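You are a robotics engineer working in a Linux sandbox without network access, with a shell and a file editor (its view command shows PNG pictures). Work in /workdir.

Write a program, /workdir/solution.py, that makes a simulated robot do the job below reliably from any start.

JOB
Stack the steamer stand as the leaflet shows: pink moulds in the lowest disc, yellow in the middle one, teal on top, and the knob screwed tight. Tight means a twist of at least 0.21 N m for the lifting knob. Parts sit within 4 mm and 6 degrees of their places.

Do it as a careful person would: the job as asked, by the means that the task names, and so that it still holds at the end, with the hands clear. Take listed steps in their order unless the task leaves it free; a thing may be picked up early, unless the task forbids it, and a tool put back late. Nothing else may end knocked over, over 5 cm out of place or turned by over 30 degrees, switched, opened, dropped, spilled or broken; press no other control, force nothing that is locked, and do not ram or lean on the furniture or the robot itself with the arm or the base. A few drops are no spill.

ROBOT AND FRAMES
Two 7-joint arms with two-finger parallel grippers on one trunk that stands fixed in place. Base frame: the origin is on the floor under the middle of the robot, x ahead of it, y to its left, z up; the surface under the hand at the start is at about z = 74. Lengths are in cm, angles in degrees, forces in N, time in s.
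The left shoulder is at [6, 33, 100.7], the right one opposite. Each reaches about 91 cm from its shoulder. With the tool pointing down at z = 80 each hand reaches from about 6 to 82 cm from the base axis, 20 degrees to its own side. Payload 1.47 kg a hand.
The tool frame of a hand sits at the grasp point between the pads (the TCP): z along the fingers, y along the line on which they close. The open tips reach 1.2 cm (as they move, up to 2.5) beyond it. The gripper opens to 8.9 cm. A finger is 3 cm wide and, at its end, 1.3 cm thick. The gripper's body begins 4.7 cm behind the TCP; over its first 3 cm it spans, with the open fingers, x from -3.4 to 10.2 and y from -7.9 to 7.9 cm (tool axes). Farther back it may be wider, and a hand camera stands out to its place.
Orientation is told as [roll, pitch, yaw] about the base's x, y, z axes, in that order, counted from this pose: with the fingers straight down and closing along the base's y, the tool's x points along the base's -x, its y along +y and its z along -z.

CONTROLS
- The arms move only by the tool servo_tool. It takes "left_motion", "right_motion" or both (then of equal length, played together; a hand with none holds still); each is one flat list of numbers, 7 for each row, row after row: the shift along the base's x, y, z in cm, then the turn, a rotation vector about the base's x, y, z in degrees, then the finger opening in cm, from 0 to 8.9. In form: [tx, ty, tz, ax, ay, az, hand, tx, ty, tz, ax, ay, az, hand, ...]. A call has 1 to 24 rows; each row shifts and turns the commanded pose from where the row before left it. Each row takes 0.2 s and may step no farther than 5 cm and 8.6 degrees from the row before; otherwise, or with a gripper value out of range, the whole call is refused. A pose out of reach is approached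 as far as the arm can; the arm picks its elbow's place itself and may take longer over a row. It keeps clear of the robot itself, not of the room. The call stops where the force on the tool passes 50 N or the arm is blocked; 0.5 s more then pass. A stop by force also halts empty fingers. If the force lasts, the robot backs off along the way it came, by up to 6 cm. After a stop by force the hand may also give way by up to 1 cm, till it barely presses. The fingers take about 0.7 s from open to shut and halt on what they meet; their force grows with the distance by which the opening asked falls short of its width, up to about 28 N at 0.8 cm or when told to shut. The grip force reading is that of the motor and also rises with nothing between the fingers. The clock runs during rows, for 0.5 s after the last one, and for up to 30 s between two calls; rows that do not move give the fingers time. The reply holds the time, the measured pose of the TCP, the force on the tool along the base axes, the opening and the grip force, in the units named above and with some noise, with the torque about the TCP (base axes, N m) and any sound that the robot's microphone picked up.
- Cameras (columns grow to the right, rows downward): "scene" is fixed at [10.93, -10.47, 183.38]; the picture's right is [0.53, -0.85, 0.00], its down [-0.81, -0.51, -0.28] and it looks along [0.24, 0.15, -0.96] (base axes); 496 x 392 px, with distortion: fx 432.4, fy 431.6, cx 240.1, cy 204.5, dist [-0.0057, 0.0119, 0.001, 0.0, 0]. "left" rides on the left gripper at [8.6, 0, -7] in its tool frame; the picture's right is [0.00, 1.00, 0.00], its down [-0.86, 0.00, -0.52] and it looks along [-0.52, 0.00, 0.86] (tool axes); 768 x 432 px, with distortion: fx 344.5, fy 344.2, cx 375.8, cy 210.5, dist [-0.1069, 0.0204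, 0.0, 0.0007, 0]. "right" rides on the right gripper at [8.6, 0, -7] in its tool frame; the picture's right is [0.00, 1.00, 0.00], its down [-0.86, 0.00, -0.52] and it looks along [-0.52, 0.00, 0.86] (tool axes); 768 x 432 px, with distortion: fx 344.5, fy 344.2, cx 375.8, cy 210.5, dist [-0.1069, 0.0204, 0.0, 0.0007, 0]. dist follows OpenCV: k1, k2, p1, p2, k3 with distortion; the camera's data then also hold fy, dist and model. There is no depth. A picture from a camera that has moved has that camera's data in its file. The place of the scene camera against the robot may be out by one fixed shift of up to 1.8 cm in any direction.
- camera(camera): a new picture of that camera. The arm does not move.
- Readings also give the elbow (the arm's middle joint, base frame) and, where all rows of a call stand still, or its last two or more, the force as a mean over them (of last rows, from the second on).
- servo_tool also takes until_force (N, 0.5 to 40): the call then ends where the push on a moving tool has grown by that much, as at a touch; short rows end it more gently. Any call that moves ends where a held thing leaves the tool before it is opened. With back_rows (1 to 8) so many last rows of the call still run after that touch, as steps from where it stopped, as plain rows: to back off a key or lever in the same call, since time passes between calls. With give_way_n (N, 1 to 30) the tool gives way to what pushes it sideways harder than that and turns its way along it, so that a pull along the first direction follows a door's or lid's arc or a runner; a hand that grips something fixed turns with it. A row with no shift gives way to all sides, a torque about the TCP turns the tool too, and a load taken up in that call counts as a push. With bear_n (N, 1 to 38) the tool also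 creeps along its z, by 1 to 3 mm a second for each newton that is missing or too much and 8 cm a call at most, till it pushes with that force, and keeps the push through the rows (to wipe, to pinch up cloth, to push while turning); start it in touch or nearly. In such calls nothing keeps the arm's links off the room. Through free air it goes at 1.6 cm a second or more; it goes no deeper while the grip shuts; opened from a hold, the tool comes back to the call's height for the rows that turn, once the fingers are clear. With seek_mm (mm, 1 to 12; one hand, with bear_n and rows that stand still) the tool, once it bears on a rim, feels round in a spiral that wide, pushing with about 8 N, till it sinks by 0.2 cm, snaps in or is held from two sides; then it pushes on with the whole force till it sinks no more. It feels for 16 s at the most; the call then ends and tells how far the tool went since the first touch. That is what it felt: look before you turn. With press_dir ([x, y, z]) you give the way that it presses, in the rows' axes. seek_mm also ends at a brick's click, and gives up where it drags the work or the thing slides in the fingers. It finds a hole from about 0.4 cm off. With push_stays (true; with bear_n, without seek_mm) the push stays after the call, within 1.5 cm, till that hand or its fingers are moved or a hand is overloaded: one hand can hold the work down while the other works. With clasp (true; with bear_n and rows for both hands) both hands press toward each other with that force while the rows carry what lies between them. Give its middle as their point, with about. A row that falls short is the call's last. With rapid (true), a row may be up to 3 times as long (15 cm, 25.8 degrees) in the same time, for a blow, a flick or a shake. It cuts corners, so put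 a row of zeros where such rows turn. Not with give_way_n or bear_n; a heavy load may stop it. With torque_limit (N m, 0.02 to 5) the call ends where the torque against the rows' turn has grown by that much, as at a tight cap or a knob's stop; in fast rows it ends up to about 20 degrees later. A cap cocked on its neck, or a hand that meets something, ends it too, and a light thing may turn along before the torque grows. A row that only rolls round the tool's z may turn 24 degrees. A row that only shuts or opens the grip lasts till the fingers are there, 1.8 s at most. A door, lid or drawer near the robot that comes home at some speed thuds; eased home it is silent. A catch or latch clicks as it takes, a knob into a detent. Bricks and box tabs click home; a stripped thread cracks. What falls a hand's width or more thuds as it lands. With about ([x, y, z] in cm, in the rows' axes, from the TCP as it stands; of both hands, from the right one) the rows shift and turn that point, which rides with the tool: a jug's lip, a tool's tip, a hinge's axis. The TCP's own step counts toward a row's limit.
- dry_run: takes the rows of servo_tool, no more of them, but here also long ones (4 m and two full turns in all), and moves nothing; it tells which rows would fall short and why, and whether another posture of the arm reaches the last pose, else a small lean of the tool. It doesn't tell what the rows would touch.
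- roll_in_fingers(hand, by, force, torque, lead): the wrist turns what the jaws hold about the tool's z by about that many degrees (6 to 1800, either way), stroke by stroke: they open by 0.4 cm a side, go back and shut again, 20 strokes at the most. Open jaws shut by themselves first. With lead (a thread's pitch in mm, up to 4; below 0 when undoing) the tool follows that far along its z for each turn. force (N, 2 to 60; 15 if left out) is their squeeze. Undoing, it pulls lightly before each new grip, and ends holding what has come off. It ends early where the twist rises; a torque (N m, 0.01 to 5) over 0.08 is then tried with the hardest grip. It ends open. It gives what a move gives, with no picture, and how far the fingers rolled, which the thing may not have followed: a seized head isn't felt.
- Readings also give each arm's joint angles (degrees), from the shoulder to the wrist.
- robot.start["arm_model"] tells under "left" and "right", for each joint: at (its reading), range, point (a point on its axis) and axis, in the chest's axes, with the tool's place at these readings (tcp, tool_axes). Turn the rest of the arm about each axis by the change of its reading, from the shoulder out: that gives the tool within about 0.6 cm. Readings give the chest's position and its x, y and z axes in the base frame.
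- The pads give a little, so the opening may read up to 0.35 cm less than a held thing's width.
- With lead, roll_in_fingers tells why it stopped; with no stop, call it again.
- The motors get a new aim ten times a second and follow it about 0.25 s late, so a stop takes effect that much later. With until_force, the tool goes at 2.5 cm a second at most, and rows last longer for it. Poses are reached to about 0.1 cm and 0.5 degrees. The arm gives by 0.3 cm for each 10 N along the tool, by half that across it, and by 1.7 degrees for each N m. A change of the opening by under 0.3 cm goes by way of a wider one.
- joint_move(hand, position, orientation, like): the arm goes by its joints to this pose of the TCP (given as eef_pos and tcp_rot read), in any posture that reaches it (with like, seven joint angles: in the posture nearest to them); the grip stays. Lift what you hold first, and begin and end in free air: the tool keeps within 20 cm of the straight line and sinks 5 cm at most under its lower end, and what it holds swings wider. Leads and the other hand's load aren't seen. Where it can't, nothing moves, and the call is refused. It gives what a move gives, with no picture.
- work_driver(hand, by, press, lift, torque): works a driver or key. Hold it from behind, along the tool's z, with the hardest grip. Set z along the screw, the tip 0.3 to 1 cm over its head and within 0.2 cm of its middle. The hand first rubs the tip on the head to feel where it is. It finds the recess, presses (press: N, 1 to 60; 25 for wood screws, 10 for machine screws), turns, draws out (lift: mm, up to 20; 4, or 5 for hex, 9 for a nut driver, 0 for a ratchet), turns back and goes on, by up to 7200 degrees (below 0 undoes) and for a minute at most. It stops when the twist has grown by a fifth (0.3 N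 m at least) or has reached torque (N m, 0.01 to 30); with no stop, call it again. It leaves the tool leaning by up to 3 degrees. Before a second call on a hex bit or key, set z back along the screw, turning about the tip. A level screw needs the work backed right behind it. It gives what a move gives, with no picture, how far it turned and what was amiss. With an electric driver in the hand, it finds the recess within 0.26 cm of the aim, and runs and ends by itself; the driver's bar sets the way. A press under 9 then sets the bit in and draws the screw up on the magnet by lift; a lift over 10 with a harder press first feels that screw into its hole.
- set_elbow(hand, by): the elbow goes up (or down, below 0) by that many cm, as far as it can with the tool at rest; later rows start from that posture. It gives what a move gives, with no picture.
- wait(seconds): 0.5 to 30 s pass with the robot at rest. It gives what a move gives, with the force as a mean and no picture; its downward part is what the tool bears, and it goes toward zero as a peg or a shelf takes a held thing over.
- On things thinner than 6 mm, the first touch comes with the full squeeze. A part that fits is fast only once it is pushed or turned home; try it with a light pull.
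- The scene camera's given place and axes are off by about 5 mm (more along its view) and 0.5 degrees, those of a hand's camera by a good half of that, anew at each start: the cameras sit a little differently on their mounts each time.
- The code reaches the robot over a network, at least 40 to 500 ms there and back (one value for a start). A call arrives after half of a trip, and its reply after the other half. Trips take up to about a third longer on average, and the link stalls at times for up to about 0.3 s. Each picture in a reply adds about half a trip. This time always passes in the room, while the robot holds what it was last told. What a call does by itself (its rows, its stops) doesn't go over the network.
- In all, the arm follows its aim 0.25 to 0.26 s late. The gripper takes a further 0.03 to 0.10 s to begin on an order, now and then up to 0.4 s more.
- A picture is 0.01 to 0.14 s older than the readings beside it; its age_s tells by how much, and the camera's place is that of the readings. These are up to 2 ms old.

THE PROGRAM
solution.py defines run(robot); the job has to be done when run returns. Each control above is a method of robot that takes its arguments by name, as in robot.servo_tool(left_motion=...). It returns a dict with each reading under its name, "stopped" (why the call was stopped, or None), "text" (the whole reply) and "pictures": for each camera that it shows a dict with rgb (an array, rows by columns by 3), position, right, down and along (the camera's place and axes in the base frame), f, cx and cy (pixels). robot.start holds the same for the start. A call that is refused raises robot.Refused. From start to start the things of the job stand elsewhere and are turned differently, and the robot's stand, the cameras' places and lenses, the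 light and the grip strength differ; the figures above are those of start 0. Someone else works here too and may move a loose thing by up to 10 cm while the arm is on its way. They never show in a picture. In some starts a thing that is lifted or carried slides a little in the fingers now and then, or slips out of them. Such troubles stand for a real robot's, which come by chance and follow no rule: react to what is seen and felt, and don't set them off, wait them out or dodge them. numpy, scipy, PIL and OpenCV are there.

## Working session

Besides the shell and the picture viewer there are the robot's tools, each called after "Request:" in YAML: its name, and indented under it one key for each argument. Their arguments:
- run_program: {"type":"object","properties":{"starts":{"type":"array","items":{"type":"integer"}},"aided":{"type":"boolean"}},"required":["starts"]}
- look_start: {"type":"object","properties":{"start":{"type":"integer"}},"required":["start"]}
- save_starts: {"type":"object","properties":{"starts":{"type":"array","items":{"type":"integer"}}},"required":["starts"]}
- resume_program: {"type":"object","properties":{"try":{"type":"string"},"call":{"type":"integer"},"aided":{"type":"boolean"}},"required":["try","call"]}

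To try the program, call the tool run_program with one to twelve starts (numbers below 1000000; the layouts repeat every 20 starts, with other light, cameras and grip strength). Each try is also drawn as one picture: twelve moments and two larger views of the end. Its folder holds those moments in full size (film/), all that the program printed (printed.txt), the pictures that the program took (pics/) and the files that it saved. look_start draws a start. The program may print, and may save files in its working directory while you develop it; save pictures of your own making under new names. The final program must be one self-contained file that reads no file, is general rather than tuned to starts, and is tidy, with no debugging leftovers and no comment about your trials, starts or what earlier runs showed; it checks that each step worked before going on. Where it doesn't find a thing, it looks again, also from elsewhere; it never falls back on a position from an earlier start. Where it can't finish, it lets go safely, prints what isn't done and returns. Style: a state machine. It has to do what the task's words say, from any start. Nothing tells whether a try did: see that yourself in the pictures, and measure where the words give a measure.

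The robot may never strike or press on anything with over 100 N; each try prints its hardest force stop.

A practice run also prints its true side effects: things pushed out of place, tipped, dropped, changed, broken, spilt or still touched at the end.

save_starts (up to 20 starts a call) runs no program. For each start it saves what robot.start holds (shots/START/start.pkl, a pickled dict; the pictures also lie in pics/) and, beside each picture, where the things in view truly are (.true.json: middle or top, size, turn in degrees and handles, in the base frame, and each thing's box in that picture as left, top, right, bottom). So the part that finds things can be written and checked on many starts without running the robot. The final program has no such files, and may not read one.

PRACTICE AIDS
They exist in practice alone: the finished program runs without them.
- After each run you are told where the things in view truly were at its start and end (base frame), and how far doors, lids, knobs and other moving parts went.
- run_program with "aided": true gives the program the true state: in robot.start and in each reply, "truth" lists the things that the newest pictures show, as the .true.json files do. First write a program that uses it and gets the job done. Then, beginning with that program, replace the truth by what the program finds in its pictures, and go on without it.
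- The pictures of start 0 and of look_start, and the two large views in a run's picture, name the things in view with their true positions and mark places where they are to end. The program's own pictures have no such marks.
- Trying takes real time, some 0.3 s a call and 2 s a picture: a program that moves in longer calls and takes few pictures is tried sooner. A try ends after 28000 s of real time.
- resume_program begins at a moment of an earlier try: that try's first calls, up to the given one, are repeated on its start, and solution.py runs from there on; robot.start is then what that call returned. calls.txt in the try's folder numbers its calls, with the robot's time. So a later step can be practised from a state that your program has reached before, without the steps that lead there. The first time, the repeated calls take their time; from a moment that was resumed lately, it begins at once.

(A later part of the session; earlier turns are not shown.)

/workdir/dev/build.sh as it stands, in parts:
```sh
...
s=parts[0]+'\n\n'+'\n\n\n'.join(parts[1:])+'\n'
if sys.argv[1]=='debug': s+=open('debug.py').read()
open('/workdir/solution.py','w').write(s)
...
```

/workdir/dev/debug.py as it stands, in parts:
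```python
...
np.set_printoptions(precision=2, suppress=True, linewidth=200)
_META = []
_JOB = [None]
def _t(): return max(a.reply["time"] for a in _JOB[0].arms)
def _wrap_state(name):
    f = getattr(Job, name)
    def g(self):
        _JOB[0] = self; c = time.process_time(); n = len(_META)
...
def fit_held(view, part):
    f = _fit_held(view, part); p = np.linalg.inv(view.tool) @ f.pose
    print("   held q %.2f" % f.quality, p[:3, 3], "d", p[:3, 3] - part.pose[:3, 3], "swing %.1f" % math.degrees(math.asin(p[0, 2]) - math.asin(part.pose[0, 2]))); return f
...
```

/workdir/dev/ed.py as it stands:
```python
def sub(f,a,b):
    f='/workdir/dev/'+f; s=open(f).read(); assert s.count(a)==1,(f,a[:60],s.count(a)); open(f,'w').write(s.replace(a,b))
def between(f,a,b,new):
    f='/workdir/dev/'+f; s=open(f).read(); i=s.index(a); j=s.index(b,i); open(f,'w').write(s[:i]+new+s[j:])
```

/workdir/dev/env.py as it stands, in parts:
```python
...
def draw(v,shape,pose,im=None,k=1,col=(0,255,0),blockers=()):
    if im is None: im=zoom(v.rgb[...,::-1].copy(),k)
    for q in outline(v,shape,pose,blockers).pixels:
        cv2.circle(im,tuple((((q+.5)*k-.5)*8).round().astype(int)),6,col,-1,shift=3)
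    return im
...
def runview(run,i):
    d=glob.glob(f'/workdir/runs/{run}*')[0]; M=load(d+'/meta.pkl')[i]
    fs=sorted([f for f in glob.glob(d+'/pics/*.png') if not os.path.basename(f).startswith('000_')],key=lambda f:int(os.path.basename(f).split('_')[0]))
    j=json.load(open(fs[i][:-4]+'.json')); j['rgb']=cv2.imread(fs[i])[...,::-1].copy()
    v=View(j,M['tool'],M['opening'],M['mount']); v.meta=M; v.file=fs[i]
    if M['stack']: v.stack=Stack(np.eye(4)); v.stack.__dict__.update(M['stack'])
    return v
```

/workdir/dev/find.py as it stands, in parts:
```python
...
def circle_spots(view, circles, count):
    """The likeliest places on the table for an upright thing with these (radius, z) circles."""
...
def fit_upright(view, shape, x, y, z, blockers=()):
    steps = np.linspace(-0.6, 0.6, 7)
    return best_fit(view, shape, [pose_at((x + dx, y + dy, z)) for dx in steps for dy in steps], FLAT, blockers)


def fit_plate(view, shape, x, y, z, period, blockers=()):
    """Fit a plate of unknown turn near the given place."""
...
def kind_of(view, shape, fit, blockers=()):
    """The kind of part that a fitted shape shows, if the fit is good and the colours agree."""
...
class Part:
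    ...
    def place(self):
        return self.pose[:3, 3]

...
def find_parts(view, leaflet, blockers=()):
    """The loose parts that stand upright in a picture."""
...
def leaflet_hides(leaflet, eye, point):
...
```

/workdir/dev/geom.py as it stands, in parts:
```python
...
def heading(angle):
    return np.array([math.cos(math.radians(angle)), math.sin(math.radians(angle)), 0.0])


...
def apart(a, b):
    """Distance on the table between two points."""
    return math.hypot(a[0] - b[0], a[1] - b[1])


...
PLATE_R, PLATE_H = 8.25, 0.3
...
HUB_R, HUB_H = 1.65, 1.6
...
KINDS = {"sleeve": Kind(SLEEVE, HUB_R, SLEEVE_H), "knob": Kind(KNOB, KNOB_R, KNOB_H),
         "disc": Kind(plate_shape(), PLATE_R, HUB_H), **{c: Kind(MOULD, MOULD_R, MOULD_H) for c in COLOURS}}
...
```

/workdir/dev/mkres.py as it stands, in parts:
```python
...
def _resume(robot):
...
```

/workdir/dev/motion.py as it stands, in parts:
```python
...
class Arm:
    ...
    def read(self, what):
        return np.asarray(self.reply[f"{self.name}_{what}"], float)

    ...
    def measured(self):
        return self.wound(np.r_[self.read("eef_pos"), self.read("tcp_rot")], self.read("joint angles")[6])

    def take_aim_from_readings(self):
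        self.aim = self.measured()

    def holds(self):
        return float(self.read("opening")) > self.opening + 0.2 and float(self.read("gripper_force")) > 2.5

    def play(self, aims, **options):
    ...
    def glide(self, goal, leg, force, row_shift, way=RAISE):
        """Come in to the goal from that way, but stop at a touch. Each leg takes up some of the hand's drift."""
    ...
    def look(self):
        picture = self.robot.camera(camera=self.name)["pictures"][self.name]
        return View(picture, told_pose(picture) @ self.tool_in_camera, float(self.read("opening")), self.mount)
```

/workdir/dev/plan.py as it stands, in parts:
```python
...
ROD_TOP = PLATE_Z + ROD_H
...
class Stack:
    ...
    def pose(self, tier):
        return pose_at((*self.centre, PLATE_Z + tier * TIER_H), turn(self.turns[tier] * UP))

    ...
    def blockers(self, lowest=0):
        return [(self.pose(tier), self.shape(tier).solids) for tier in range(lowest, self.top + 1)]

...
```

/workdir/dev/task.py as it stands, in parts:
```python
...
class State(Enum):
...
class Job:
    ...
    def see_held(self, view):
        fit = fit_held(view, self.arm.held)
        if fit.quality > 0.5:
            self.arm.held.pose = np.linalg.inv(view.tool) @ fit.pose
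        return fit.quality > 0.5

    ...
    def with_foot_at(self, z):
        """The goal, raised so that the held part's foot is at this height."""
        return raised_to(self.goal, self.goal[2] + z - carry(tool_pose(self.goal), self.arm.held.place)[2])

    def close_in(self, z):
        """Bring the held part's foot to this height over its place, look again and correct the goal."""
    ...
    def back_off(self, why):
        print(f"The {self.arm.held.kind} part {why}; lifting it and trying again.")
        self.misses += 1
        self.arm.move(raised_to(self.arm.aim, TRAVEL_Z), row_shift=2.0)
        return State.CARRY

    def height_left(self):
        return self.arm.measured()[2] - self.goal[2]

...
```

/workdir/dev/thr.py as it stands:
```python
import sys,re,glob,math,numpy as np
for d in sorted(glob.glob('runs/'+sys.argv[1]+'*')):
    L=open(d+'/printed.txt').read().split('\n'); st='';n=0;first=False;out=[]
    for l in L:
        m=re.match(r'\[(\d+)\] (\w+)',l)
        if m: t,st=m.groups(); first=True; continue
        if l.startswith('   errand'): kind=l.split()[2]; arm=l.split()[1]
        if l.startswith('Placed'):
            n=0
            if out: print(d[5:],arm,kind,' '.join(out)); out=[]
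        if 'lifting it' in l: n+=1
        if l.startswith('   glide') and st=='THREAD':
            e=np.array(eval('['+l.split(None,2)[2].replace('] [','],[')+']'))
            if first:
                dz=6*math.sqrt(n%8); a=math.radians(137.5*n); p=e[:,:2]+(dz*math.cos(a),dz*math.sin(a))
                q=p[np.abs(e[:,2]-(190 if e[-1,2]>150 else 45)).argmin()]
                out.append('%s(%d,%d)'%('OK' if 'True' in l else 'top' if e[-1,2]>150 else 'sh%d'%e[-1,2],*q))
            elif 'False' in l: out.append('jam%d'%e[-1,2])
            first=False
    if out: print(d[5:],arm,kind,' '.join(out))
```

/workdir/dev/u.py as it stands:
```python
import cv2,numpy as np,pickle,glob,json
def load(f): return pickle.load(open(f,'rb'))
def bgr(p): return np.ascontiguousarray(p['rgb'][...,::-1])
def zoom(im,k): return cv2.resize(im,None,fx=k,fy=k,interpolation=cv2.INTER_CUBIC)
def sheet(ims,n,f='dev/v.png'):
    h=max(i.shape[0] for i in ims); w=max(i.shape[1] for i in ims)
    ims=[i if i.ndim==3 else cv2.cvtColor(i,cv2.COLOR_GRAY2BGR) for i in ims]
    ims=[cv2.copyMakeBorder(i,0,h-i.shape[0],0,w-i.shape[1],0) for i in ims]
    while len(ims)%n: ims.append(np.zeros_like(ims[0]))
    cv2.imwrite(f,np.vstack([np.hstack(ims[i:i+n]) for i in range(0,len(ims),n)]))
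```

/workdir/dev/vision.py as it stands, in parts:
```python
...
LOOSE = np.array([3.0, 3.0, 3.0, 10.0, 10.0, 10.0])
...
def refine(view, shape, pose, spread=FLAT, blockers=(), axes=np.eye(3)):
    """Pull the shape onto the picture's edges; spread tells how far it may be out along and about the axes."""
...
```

```bash
cd /workdir/dev; python3 - <<'E'
from ed import *
sub('debug.py','_META = []\n','''_META = []
import builtins
say = builtins.print
def print(*a):
    with open("log.txt", "a") as f: say(*a, file=f)
''')
E
sed -i "s#open(d+'/printed.txt')#open(d+'/log.txt' if __import__('os').path.exists(d+'/log.txt') else d+'/printed.txt')#" dig.py thr.py
cat > show.sh <<'E'
show () { f=$(ls runs/$1*/log.txt runs/$1*/printed.txt 2>/dev/null | head -1); awk -v a=$2 -v b=$3 '/^\[[0-9]+\]/{t=substr($1,2)+0} t>=a&&t<=b' $f | grep -v "^   pic" | sed 's/  */ /g; s/ j \[.*the force on the tool changed.*/ TOUCH/' | cut -c1-${4:-150}; }
E
cat > x2.py <<'E'
def run(robot):
    j = _resume(robot); rng = np.random.default_rng(0); n = [0]
    def thread():
        a = j.arm
        def st(s): say(s, ((a.measured() - j.goal) * (100, 100, 100, 1, 1, 1)).round(1).tolist(), "F", a.read("force"), "t%.0f" % _t(), [l.split(":")[-1] for l in a.reply["text"].split("\n") if not l.startswith(("left", "right", "chest", "time"))])
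        j.misses = 0
        if not j.close_in(ROD_TOP + 1.9): return j.back_off("x")
        off = np.r_[0.15 * heading(130 * n[0]), 0, 0, 0]
        say("--", n[0], off[:2], "held", a.held.place, "swing %.1f" % math.degrees(math.asin(a.held.pose[0, 2])), j.stack.centre)
        a.glide(j.with_foot_at(ROD_TOP + 0.3) + off, 0.8, 4.0, 0.3)
        for k in range(4):
            a.play([a.aim] * 2, bear_n=5, seek_mm=4, press_dir=[0, 0, -1]); a.take_aim_from_readings(); st(" seek")
            if j.height_left() < 0.3 or not a.holds(): break
        n[0] += 1
        if n[0] == 6 or not a.holds(): return State.END
        j.see_held(a.look()); say(" held", a.held.place, "swing %.1f" % math.degrees(math.asin(a.held.pose[0, 2])))
        return j.back_off("test")
    j.thread = thread
    j.run(State.PLAN)
E
cd /workdir; python3 dev/mkres.py runs/013_start47/model_0307.pkl dev/x2.py; sed -n 151,154p runs/013_start47/calls.txt
```

```text
1512 solution.py
151 306.2 s servo_tool
152 307.8 s servo_tool
153 307.9 s camera
154 312.9 s servo_tool
```

Request:
resume_program:
  try: "013_start47"
  call: 153

```text
start 47: the program ran to its end; ended at 772 s after 164 calls; force stops 0; side effects: st disc2 is still touched; picture: runs/014_start47/film.png
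truly, at the start (base frame, cm): steamer stand middle [48.2, -3.1, 81.0], turned -105.0 degrees; pink cake mould middle [43.1, 44.8, 75.6], turned -43.0 degrees; pink cake mould middle [46.5, 26.5, 76.0], turned -90.0 degrees; pink cake mould middle [38.3, -43.1, 76.0], turned -90.0 degrees; pink cake mould middle [46.5, -25.9, 76.0], turned -90.0 degrees; spacer sleeve middle [63.9, 7.0, 75.5], turned 151.0 degrees; steamer disc middle [59.0, 23.7, 75.2], turned -90.0 degrees; yellow cake mould middle [38.3, 17.9, 76.0], turned -90.0 degrees; yellow cake mould middle [46.5, 35.1, 76.0], turned -90.0 degrees; yellow cake mould middle [38.3, -34.5, 76.0], turned -90.0 degrees; yellow cake mould middle [59.7, -45.0, 76.0], turned 121.0 degrees; spacer sleeve middle [62.1, -52.9, 75.5], turned 9.0 degrees; steamer disc middle [59.0, -31.7, 75.2], turned -90.0 degrees; teal cake mould middle [38.3, 26.5, 76.0], turned -90.0 degrees; teal cake mould middle [46.5, 17.9, 76.0], turned -90.0 degrees; teal cake mould middle [38.3, -25.9, 76.0], turned -90.0 degrees
truly, at the end (base frame, cm): steamer stand middle [46.8, -4.3, 81.0], turned -107.0 degrees; pink cake mould middle [42.3, -6.6, 76.7], turned -116.0 degrees; pink cake mould middle [49.1, -8.7, 76.7], turned -107.0 degrees; pink cake mould middle [44.4, 0.2, 76.7], turned -48.0 degrees; pink cake mould middle [51.2, -1.9, 76.7], turned -108.0 degrees; spacer sleeve middle [63.9, 7.0, 75.5], turned 151.0 degrees; steamer disc middle [56.2, -12.2, 77.2], turned 17.0 degrees; yellow cake mould middle [38.3, 17.9, 76.0], turned -90.0 degrees; yellow cake mould middle [46.5, 35.1, 76.0], turned -90.0 degrees; yellow cake mould middle [38.3, -34.5, 76.0], turned -90.0 degrees; yellow cake mould middle [59.7, -45.0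, 76.0], turned 121.0 degrees; spacer sleeve middle [46.7, -4.3, 79.1], turned -4.0 degrees; steamer disc middle [46.8, -4.3, 81.4], turned -62.0 degrees; teal cake mould middle [38.3, 26.5, 76.0], turned -90.0 degrees; teal cake mould middle [46.5, 17.9, 76.0], turned -90.0 degrees; teal cake mould middle [38.3, -25.9, 76.0], turned -90.0 degrees
-- 0 [0.15 0.  ] held [ 0.03 -0.02  2.98] swing -0.2 [48.07 -3.13]
 seek [-71.7, 15.2, -10.0, -0.2, 0.1, -1.0] F [-1.5  1.9  7.5] t363 [' [-0.86, 0.19, -0.06]']
 held [ 0.02 -0.01  2.92] swing -0.2
-- 1 [-0.1   0.11] held [-0.27  0.01  3.53] swing 20.2 [47.42 -2.82]
 seek [-4.5, -11.2, 9.0, 0.9, 0.1, 0.3] F [-1.5 -1.7  3.5] t637 [' [0.01, -0.12, -7.03]']
 held [-0.34  0.02  3.6 ] swing 20.2
-- 2 [-0.03 -0.15] held [-0.34  0.02  3.59] swing 20.2 [47.41 -2.83]
 seek [-33.8, -128.0, -9.2, 0.1, 0.9, -1.4] F [3.1 3.5 0.8] t672 [' [-0.28, -1.12, -0.05]']
 held [-0.32  0.01  3.52] swing 20.2
-- 3 [0.13 0.07] held [0.02 0.02 3.46] swing 0.2 [46.8  -4.53]
 seek [5.3, 20.6, 17.1, 0.1, 0.3, 0.2] F [ 3.1 -1.1  0.3] t727 []
 held [0.03 0.02 3.47] swing 0.2
-- 4 [-0.14  0.05] held [0.02 0.02 3.46] swing 0.2 [46.69 -4.53]
 seek [11.0, 22.3, 3.1, 0.0, 0.6, 0.2] F [-0.5  0.2  5.6] t750 [' [0.17, 0.08, -7.1]']
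 held [0.01 0.01 3.49] swing 0.2
-- 5 [ 0.05 -0.14] held [0.01 0.01 3.47] swing 0.2 [46.71 -4.52]
 seek [8.1, 20.1, 4.1, 0.1, 0.6, 0.0] F [0.9 0.4 1. ] t772 [' [0.04, 0.18, -7.06]']
```

```bash
cd /workdir; source dev/show.sh; show 014 330 660 170 | grep -v "^ left \[\|^ stack True\|^\[.*\(PLAN\|AIM\)" | head -70
```

```text
 held q 0.79 [ 0.03 -0.01 2.98] d [-0. -0.01 -0.01] swing -0.0
 held q 0.82 [ 0.03 -0.02 2.98] d [-0. -0. -0.] swing 0.0
 glide True [-12, -2, 109] [-6, -12, 58] [-3, -7, -5]
 held q 0.71 [ 0.02 -0.01 2.92] d [-0.01 0.01 -0.06] swing 0.0
The disc part test; lifting it and trying again.
[366] CARRY
 held q 0.70 [ 0.01 -0. 2.91] d [-0. 0. -0.] swing 0.0
 stack False [48.07 -3.13] [29.58] q 0.33 sh 0.57 dz -0.26 tilt 2.7
[368] FIND_STAND
 stack False [48.07 -3.13] [29.58] q 0.00 sh 0.01 dz 0.76 tilt 1.1
 stack False [48.07 -3.13] [29.58] q 0.00 sh 0.02 dz 0.00 tilt 0.0
[391] CARRY
 held q 0.77 [ 0.03 -0.01 2.92] d [ 0.01 -0.01 0. ] swing 0.0
[397] SET_DOWN
 held q 0.78 [ 0.03 -0.01 2.92] d [0. 0. 0.01] swing 0.0
 ! left [ 58.97 23.8 77.39 0.1 -0.3 270.1 ] -> [ 58.96 23.71 77.32 0.03 -0.03 269.92] F [ 0.3 0.7 -1.7] o 3.21 TOUCH
 glide False [-1, 2, 78] [-1, 5, 44]
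[408] RELEASE
 errand right disc [58.96 23.81 74.47] lean 20 cost 15.7 hole None [ 57.54 -38.94 80.6 ] w 2 cpu 0.9
[411] APPROACH
The disc part is not where it was seen; looking for it again.
[421] SEARCH
 errand right disc [58.98 23.57 74.39] lean 20 cost 15.5 hole None [ 57.54 -38.94 80.6 ] w 2 cpu 1.3
[439] APPROACH
The disc part is not where it was seen; looking for it again.
[450] SEARCH
[460] SEARCH
[466] SEARCH
[472] SEARCH
 errand right disc [59.19 23.7 74.38] lean 20 cost 15.7 hole None [ 57.54 -38.94 80.6 ] w 2 cpu 1.5
[479] APPROACH
The disc part is not where it was seen; looking for it again.
[491] SEARCH
 errand right disc [59.39 23.7 74.32] lean 20 cost 15.4 hole None [ 57.54 -38.94 80.6 ] w 2 cpu 1.5
[501] APPROACH
The disc part is not where it was seen; looking for it again.
[512] SEARCH
[524] SEARCH
[532] SEARCH
[537] SEARCH
[544] SEARCH
[557] SEARCH
[571] SEARCH
 errand right disc [58.87 23.67 74.35] lean 20 cost 15.5 hole None [ 57.54 -38.94 80.6 ] w 2 cpu 1.6
[577] APPROACH
[592] GRASP
 glide True [-141, -130, 468] [-90, -80, 320] [-50, -47, 159] [-5, -9, 8]
 part disc [59. 23.79 74.44] tilt 0.0 q 0.79 misturn 0.0 open 3.29 27.9
[606] CARRY
 held q 0.80 [-0.27 0.01 3.54] d [0.03 0.01 0.02] swing 0.0
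[611] CARRY
 held q 0.81 [-0.27 0.01 3.54] d [-0. -0. 0.] swing 0.0
 held q 0.83 [-0.27 0.01 3.53] d [-0. 0. -0.] swing 0.0
 glide True [-8, -27, 130] [-9, -18, 58] [-3, 1, -1]
 held q 0.63 [-0.34 0.02 3.6 ] d [-0.07 0.01 0.06] swing 0.0
The disc part test; lifting it and trying again.
[640] CARRY
 held q 0.68 [-0.33 0.01 3.58] d [ 0. -0.01 -0.02] swing 0.0
 held q 0.68 [-0.34 0.02 3.59] d [-0. 0. 0.01] swing -0.0
 glide True [0, 13, 58] [-2, 0, 8]
 held q 0.67 [-0.32 0.01 3.52] d [ 0.01 -0.01 -0.06] swing 0.0
The disc part test; lifting it and trying again.
```

View /workdir/runs/014_start47/film.png

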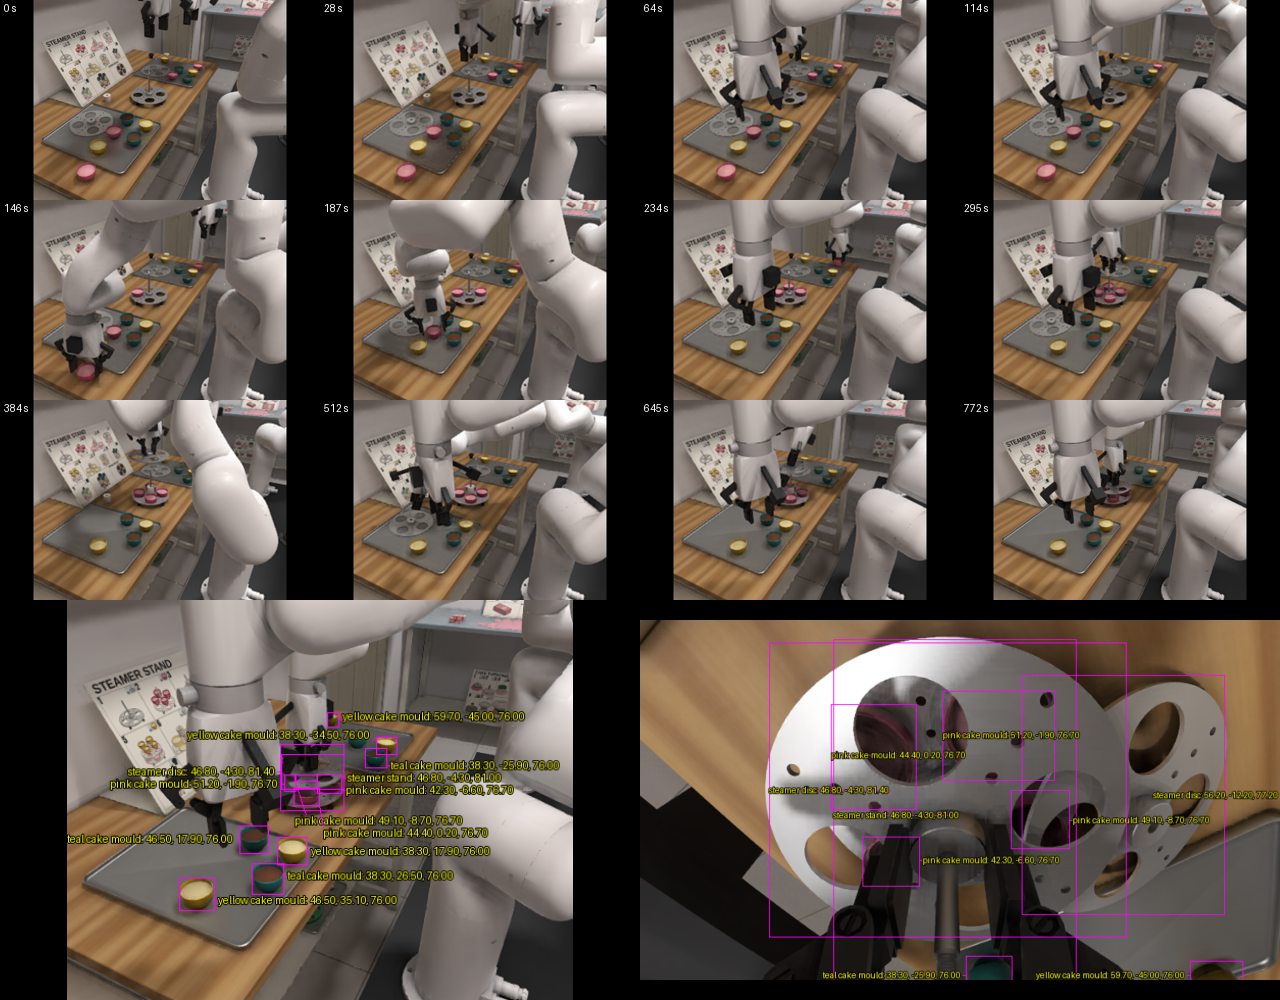

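```bash
cd /workdir; grep -B4 "not where it was seen" runs/013_start46/printed.txt | grep -v "^\[\|^--\|not where" | cut -c1-120 | head -24; grep -B3 "not where it was seen" runs/014*/log.txt | grep "pic" | head -3; source dev/show.sh; show 013_start41 1057 1078 200 | cut -c1-250
```

```text
   errand right pink [ 55.85 -23.29  74.34] lean -10 cost 3.6 hole 3 [54.83 -6.99 75.1 ] w 56 cpu 1.2
   pic 18
   errand right pink [ 55.8  -23.31  74.4 ] lean -10 cost 3.5 hole 3 [54.96 -6.93 75.1 ] w 41 cpu 0.2
   pic 29
   errand right pink [ 55.94 -23.42  74.22] lean -10 cost 3.5 hole 3 [54.96 -6.93 75.1 ] w 41 cpu 0.1
   pic 34
   errand right pink [ 55.85 -23.29  74.35] lean -10 cost 3.6 hole 3 [54.96 -6.93 75.1 ] w 56 cpu 0.1
   pic 41
   errand right pink [ 55.77 -23.21  74.27] lean -10 cost 3.6 hole 3 [54.96 -6.93 75.1 ] w 56 cpu 0.1
   pic 44
   errand right pink [ 56.32 -23.38  74.3 ] lean -10 cost 3.9 hole 3 [54.96 -6.93 75.1 ] w 56 cpu 0.1
   pic 46
   errand left disc [68.57 25.21 74.37] lean 0 cost 0.0 hole None [53.14 -2.19 80.6 ] w -23 cpu 0.1
   pic 66
   pic 12
   pic 14
   pic 19
[1057] CHECK
 stack True [54.24 3.9 ] [58.26 13.03] q 0.67 sh 0.97 dz 0.02 tilt 0.2
Placed: sleeve.
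 part sleeve [54.27 3.93 82.2 ] tilt 0.6 q 0.76 misturn -0.2 open 4.82 0.1
[1057] TURN_DISC
[1057] PLAN
[1057] SEARCH
[1070] PLAN
[1070] SEARCH
 elbow right [ -1.77 -52.29 121.84] -> [ -5.89 -38.95 127.29] [ 21. -36. -16. 144. -10. 71. -129.]
[1078] PLAN
[1078] SEARCH
```

```bash
cd /workdir; python3 - <<'E'
import sys; sys.path.insert(0,'dev')
import os
s=open('dev/env.py').read()
s=s.replace("M=load(d+'/meta.pkl')[i]","M=load(d+'/meta.pkl')[i]")
open('dev/env.py','w').write(s)
E
cat > dev/a1.py <<'E'
from env import *
ims=[]
for run,i,kind,pl in [('013_start46',18,'pink',(55.8,-23.3,74.4)),('013_start46',29,'pink',(55.8,-23.3,74.4)),('013_start46',66,'disc',(68.5,25,74.4)),('014',12,'disc',(59,23.8,74.4)),('014',14,'disc',(59,23.8,74.4)),('013_start41',126,'disc',(40.2,-5.6,74.6))]:
    v=runview(run,i); sh=KINDS[kind].shape; b=v.stack.blockers()
    f=fit_plate(v,sh,*pl,90,b) if kind=='disc' else fit_upright(v,sh,*pl,b)
    print(run,i,f.pose[:3,3],'q %.2f sh %.2f'%f[1:],kind_of(v,sh,f,b),[(p.kind,p.place[:2].round(0).tolist()) for p in find_parts(v,v.meta['leaflet'],b)])
    ims.append(cv2.resize(draw(v,sh,f.pose),None,fx=.8,fy=.8,interpolation=cv2.INTER_AREA))
sheet(ims,2)
E
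python3 dev/a1.py
```

```text
013_start46 18 [ 55.76 -23.3   74.38] q 0.82 sh 1.00 pink [('yellow', [46.0, -31.0]), ('teal', [47.0, -23.0]), ('teal', [55.0, -33.0])]
013_start46 29 [ 55.74 -23.31  74.33] q 0.77 sh 1.00 pink [('teal', [55.0, -33.0]), ('teal', [47.0, -23.0]), ('yellow', [46.0, -32.0])]
013_start46 66 [68.56 24.93 74.4 ] q 0.87 sh 0.94 disc [('teal', [56.0, 17.0]), ('yellow', [55.0, 34.0])]
014 12 [59.3  23.66 74.23] q 0.25 sh 1.00 None []
014 14 [58.85 23.46 74.78] q 0.90 sh 0.91 disc [('disc', [59.0, 23.0]), ('teal', [38.0, 26.0]), ('teal', [47.0, 18.0]), ('yellow', [38.0, 18.0]), ('yellow', [47.0, 35.0])]
013_start41 126 [40.12 -5.56 74.67] q 0.45 sh 0.93 None [('teal', [43.0, -16.0])]
```

View /workdir/dev/v.png

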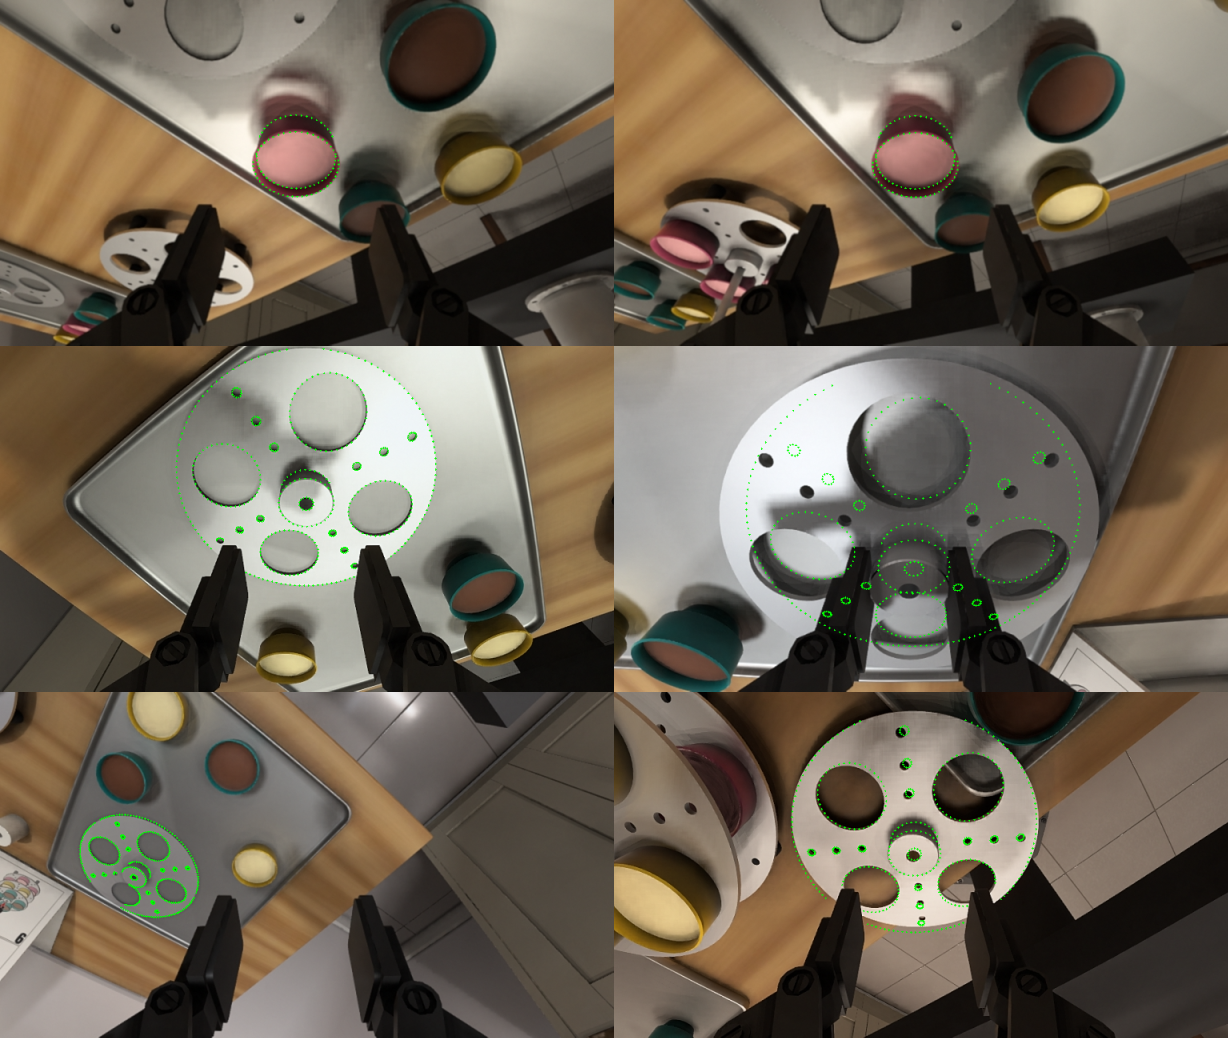

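```bash
cd /workdir; cat > dev/a1.py <<'E'
from env import *
z=74.2
for run,i,kind,pl in [('013_start46',18,'pink',(55.8,-23.3,74.4)),('013_start46',29,'pink',(55.8,-23.3,74.4)),('013_start46',66,'disc',(68.5,25,74.4))]:
    v=runview(run,i); sh=KINDS[kind].shape; b=v.stack.blockers()
    sp=circle_spots(v,[(2.6,z+3.2)],14) if kind=='pink' else circle_spots(v,[(PLATE_R,z+.3),(HUB_R,z+1.6)],5)
    print(np.round(sp,1).tolist())
    for x,y in sp:
        if apart((x,y),pl)<2:
            f=fit_upright(v,sh,x,y,z,b) if kind=='pink' else fit_plate(v,sh,x,y,z,90,b); print(f.pose[:3,3],f[1:],kind_of(v,sh,f,b),leaflet_hides(v.meta['leaflet'],v.eye,(x,y,76)))
    print(v.meta['leaflet'][:3,3], v.faint)
E
python3 dev/a1.py; source dev/show.sh; show 013_start41 654 800 200 | grep -v "^ left \[\|^ stack True\|^\[.*\(PLAN\|AIM\|THREAD\)\|glide\|TOUCH" | cut -c1-220 | head -50
```

```text
[[55.4, -32.8], [46.1, -31.6], [56.9, -24.3], [48.1, -31.6], [51.4, -26.6], [47.4, -23.3], [54.4, -17.8], [58.6, -26.3], [42.6, -35.6], [49.4, -24.3], [52.1, -17.6], [49.9, -17.8], [42.4, -11.1], [65.1, -17.6]]
[ 56.23 -23.69  74.13] (0.3069445197322779, np.float64(1.0)) None False
[80.7 -3.7 74. ] 0.04093886048495769
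[[55.4, -33.1], [45.9, -31.4], [56.9, -24.1], [62.2, -22.1], [42.9, -18.9], [47.4, -23.6], [55.7, -9.4], [48.9, -24.1], [50.4, -35.6], [51.2, -30.1], [44.4, -36.6], [57.7, -17.1], [65.4, -26.4], [65.4, -16.9]]
[ 56.24 -23.55  74.01] (0.3306713016716138, np.float64(1.0)) None False
[80.7 -3.7 74. ] 0.041897442871332166
[[53.3, 35.1], [65.6, 27.6], [66.1, 21.1], [68.3, 24.9], [69.6, 24.6]]
[68.56 24.93 74.4 ] (0.8724079623306846, np.float64(0.9415204678362573)) disc False
[69.52 24.36 74.24] (0.23210731121702577, np.float64(0.8927875243664717)) None False
[80.7 -3.7 74. ] 0.019120864318311215
[654] CHECK
Placed: sleeve.
 part sleeve [54.36 4.11 77.6 ] tilt 1.9 q 0.79 misturn 0.0 open 4.82 0.0
[654] TURN_DISC
 errand left disc [63.22 33.48 74.44] lean 0 cost 0.0 hole None [54.31 4.14 80.6 ] w -30 cpu 0.2
[654] APPROACH
[659] GRASP
 part disc [63.3 33.44 74.4 ] tilt 0.0 q 0.87 misturn 0.0 open 3.28 20.4
[671] CARRY
 held q 0.84 [-0.13 -0.02 3.08] d [-0.1 -0.03 -0.06] swing 0.0
 held q 0.81 [-0.13 -0.02 3.09] d [-0. 0. 0.] swing 0.0
The disc part did not go down the rod; lifting it and trying again.
[688] CARRY
 held q 0.68 [-0.15 -0.02 3.09] d [-0.01 -0. 0. ] swing 0.0
 held q 0.68 [-0.15 -0.02 3.1 ] d [-0. 0.01 0.01] swing 0.0
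The disc part did not go down the rod; lifting it and trying again.
[708] CARRY
 held q 0.68 [-0.15 -0.02 3.09] d [ 0. -0.01 -0.01] swing 0.0
 held q 0.66 [-0.15 -0.02 3.11] d [-0. 0.01 0.01] swing 0.0
The disc part did not go down the rod; lifting it and trying again.
[729] CARRY
 held q 0.81 [-0.29 -0.02 3.05] d [-0.14 -0. -0.05] swing 7.6
 held q 0.82 [-0.29 -0.02 3.06] d [0. 0. 0.] swing -0.0
The disc part did not go down the rod; lifting it and trying again.
[747] CARRY
 held q 0.73 [-0.31 -0.02 3.06] d [-0.02 -0. 0.01] swing 0.0
 held q 0.71 [-0.31 -0.01 3.07] d [-0. 0. 0.] swing 0.0
The disc part did not go down the rod; lifting it and trying again.
[762] CARRY
 held q 0.67 [-0.38 -0.01 3.42] d [-0.08 -0. 0.35] swing -0.0
 held q 0.45 [-0.42 -0.03 3.54] d [-0.03 -0.02 0.12] swing -0.0
The disc part is not over the rod; lifting it and trying again.
[771] CARRY
 held q 0.43 [-0.42 -0.04 3.54] d [-0.03 -0.02 0.12] swing -0.0
[774] LOST
The disc part has slipped out; looking for it.
 ! left [ 39.9 -5.16 93.89 0.4 7.7 122. ] -> [ 39.99 -4.99 93.9 0.42 7.54 122.1 ] F [-0.6 -0.3 -0.5] o 8.89 j [150. -35. -91. 116. -40. 60. 18.] heard: thud
 errand right disc [ 64.19 -21.73 74.36] lean 0 cost 0.5 hole None [54.42 3.98 80.6 ] w -19 cpu 0.1
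[776] APPROACH
 elbow left [ -3.84 57.16 114.92] -> [ -7.46 47.87 122.3 ] [ 38. -50. -40. 147. -30. 77. 20.]
[786] GRASP
 part disc [ 64.01 -21.68 74.42] tilt 0.0 q 0.90 misturn 0.0 open 3.29 20.8
[799] CARRY
```

```bash
cd /workdir; source dev/show.sh; grep -n "mount \|elbow\|CALIB\|errand" runs/013_start44/printed.txt | cut -c1-170 | head -20; show 013_start44 1020 1036 260 | head -12;  grep -h "elbow" runs/013_start4[167]/printed.txt | cut -c1-130 | sed 's/  */ /g'
```

```text
2:   elbow left [ -5.62  50.06 122.13] -> [ -8.75  35.33 126.48] [   6.  -40.   -8.  139.   -6.   81. -148.]
5:   elbow right [ -4.83 -51.94 121.33] -> [ -8.63 -35.78 126.42] [   8.  -40.  -10.  139.   -6.   81. -148.]
11:[21] CALIBRATE
16:   mount 4 [-0.   -0.2  -0.35  0.18  0.82 -1.38] misfit 0.32
19:[38] CALIBRATE
30:[79] CALIBRATE
41:[120] CALIBRATE
52:[161] CALIBRATE
63:[202] CALIBRATE
74:[243] CALIBRATE
85:[285] CALIBRATE
96:[325] CALIBRATE
107:[363] CALIBRATE
118:[402] CALIBRATE
129:[440] CALIBRATE
140:[478] CALIBRATE
151:[518] CALIBRATE
162:[557] CALIBRATE
173:[594] CALIBRATE
184:[633] CALIBRATE
[1024] CARRY
[1029] AIM
 held q 0.68 [ 0.38 -0.03 4.13] d [-0.04 -0.08 0.02] swing -0.0
 stack True [58.89 11.36] [10.15] q 0.77 sh 0.88 dz 0.04 tilt 0.3
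[1029] SEAT
 ! right [ 53.44 10.09 93.97 0.4 -10.2 10.5 ] -> [ 53.53 10.43 93.9 -0.09 -10. 10.15] F [ 0.3 0.6 -0.4] o 5.07 j [ 176. -67. -89. 81. -77. 90. -113.] right hand out of reach, approached as far as the arm can: row 1 (row 1: joint 1 at its end (1 is at the shoul
The pink part is not over its hole; lifting it and trying again.
 left [-0.09 -0.34 14.73 0.49 -0.2 0.35] F [ 0.3 0.6 -0.4] j [ 176. -67. -89. 81. -77. 90. -113.] w -148
[1030] CARRY
 ! right [ 53.44 10.09 93.97 0.4 -10.2 10.5 ] -> [ 53.53 10.43 93.9 -0.09 -10. 10.15] F [ 0.6 0.8 -0.6] o 5.07 j [ 176. -67. -89. 81. -77. 90. -113.] right hand out of reach, approached as far as the arm can: row 1 (row 1: joint 1 at its end (1 is at the shoul
 travel failed right [ 53.44 10.09 93.97 0.4 -10.2 10.5 ] [ 53.53 10.43 93.9 -0.09 -10. 10.15]
[1031] CARRY
 elbow right [ -3.25 -54.7 118.93] -> [ -8.67 -34.95 126.3 ] [ 5. -40. -8. 139. -5. 81. -149.]
 elbow left [ 6.14 57.79 117.23] -> [ 7.62 50.52 124.85] [ 78. -34. -93. 131. -34. 62. 51.]
 elbow left [ -3.84 57.16 114.92] -> [ -7.46 47.87 122.3 ] [ 38. -50. -40. 147. -30. 77. 20.]
 elbow right [ -1.77 -52.29 121.84] -> [ -5.89 -38.95 127.29] [ 21. -36. -16. 144. -10. 71. -129.]
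 elbow right [ 3.59 -53.49 122.1 ] -> [ 6.04 -39.87 130.08] [ 44. -13. -66. 119. -13. 67. -130.]
 elbow right [ 8.05 -4.86 109.3 ] -> [ 2. -8.44 117.23] [ 108. 63. -131. 140. 42. 91. 97.]
 elbow right [ 5.66 -12.1 121.94] -> [ 8.07 -25.05 129.24] [115. 13. -93. 113. 14. 68. 129.]
 elbow left [ -7.47 49.38 121.64] -> [ -8.02 38. 126.26] [ 13. -40. -20. 149. -14. 70. 13.]
 elbow right [ 0.01 -11.83 120.7 ] -> [ 6.54 -21.09 127.74] [113. 19. -75. 132. 26. 46. 65.]
 elbow right [ -4.44 -52.32 120.57] -> [ -8.82 -37.35 126.35] [ 12. -41. -13. 139. -8. 81. -146.]
 elbow left [ 14.38 58. 114.41] -> [ 12.19 52.39 122.4 ] [ 93. -43. -83. 138. -59. 68. -44.]
 elbow left [ 4.63 59.87 113.76] -> [ -1.47 52.94 121.66] [ 60. -53. -44. 142. -34. 83. -106.]
 elbow right [ 7.41 -61.26 110.41] -> [ 1.16 -57.07 117.74] [ 70. -62. -48. 141. -41. 90. -98.]
 elbow left [ -5.15 55.41 117.16] -> [ -8.09 42.5 124.88] [ 24. -44. -30. 149. -21. 72. -119.]
 elbow right [ 6.85 -5.29 111.61] -> [ -0.02 -10.68 119.29] [ 115. 58. -134. 141. 38. 87. 101.]
 elbow right [ -7.93 -48.51 122. ] -> [ -8.18 -36.41 126.16] [ 7. -40. -16. 149. -11. 69. 66.]
 elbow left [ 1.91 58. 116.89] -> [ -4.25 48.17 124.2 ] [ 46. -46. -36. 143. -25. 77. -115.]
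 roll time: 1586.5 | right_eef_pos: [52.93, -2.22, 91.09] | right_tcp_rot: [0.3, -0.7, 30.6] | right_force: [-0.1, 0.3, -0.2] | 
 roll time: 1647.1 | right_eef_pos: [52.94, -2.28, 90.99] | right_tcp_rot: [-0.5, -0.5, 50.3] | right_force: [0.2, 0.0, 0.3] | r
 roll time: 1682.1 | right_eef_pos: [53.0, -2.19, 91.01] | right_tcp_rot: [0.3, 0.4, -128.0] | right_force: [1.0, 0.1, -1.0] | r
 elbow right [ -4.57 -52.35 120.89] -> [ -8.75 -37.25 126.15] [ 12. -41. -13. 139. -8. 81. -146.]
 elbow left [ 28.95 47.34 113. ] -> [ 24.01 46.29 120.45] [ 130. -51. -74. 116. -49. 85. -104.]
```

```bash
cd /workdir; awk '/^\[762\]/{f=1} /^\[776\]/{f=0} f' runs/013_start41/printed.txt | grep "pic\|held" | cut -c1-100; cat > dev/a1.py <<'E'
from env import *
import sys
ims=[]
for i in map(int,sys.argv[1:]):
    v=runview('013_start41',i); k,p=v.meta['held']; part=Part(k,p)
    f=fit_held(v,part); g=refine(v,part.shape,f.pose,LOOSE); g=refine(v,part.shape,g.pose,LOOSE)
    for h in (f,g):
        q=np.linalg.inv(v.tool)@h.pose; print(i,'q %.2f'%h.quality,q[:3,3],q[:3,2])
    ims.append(draw(v,part.shape,f.pose))
sheet(ims,2)
E
```

```text
   pic 90
   held q 0.67 [-0.38 -0.01  3.42] d [-0.08 -0.    0.35] swing -0.0
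   pic 91
   held q 0.45 [-0.42 -0.03  3.54] d [-0.03 -0.02  0.12] swing -0.0
   pic 92
   held q 0.43 [-0.42 -0.04  3.54] d [-0.03 -0.02  0.12] swing -0.0
   pic 93
```

```bash
cd /workdir; python3 dev/a1.py 89 90 91 92
```

```text
89 q 0.71 [-0.31 -0.01  3.07] [ 0.13 -0.   -0.99]
89 q 0.82 [-0.3  -0.02  3.05] [ 0.15  0.   -0.99]
90 q 0.67 [-0.38 -0.01  3.42] [ 0.13  0.01 -0.99]
90 q 0.86 [-0.37 -0.02  3.4 ] [ 0.15 -0.   -0.99]
91 q 0.45 [-0.42 -0.03  3.54] [ 0.13  0.01 -0.99]
91 q 0.84 [-0.4  -0.03  3.54] [ 0.15  0.01 -0.99]
92 q 0.43 [-0.42 -0.04  3.54] [ 0.13  0.01 -0.99]
92 q 0.86 [-0.4  -0.04  3.54] [ 0.15  0.01 -0.99]
```

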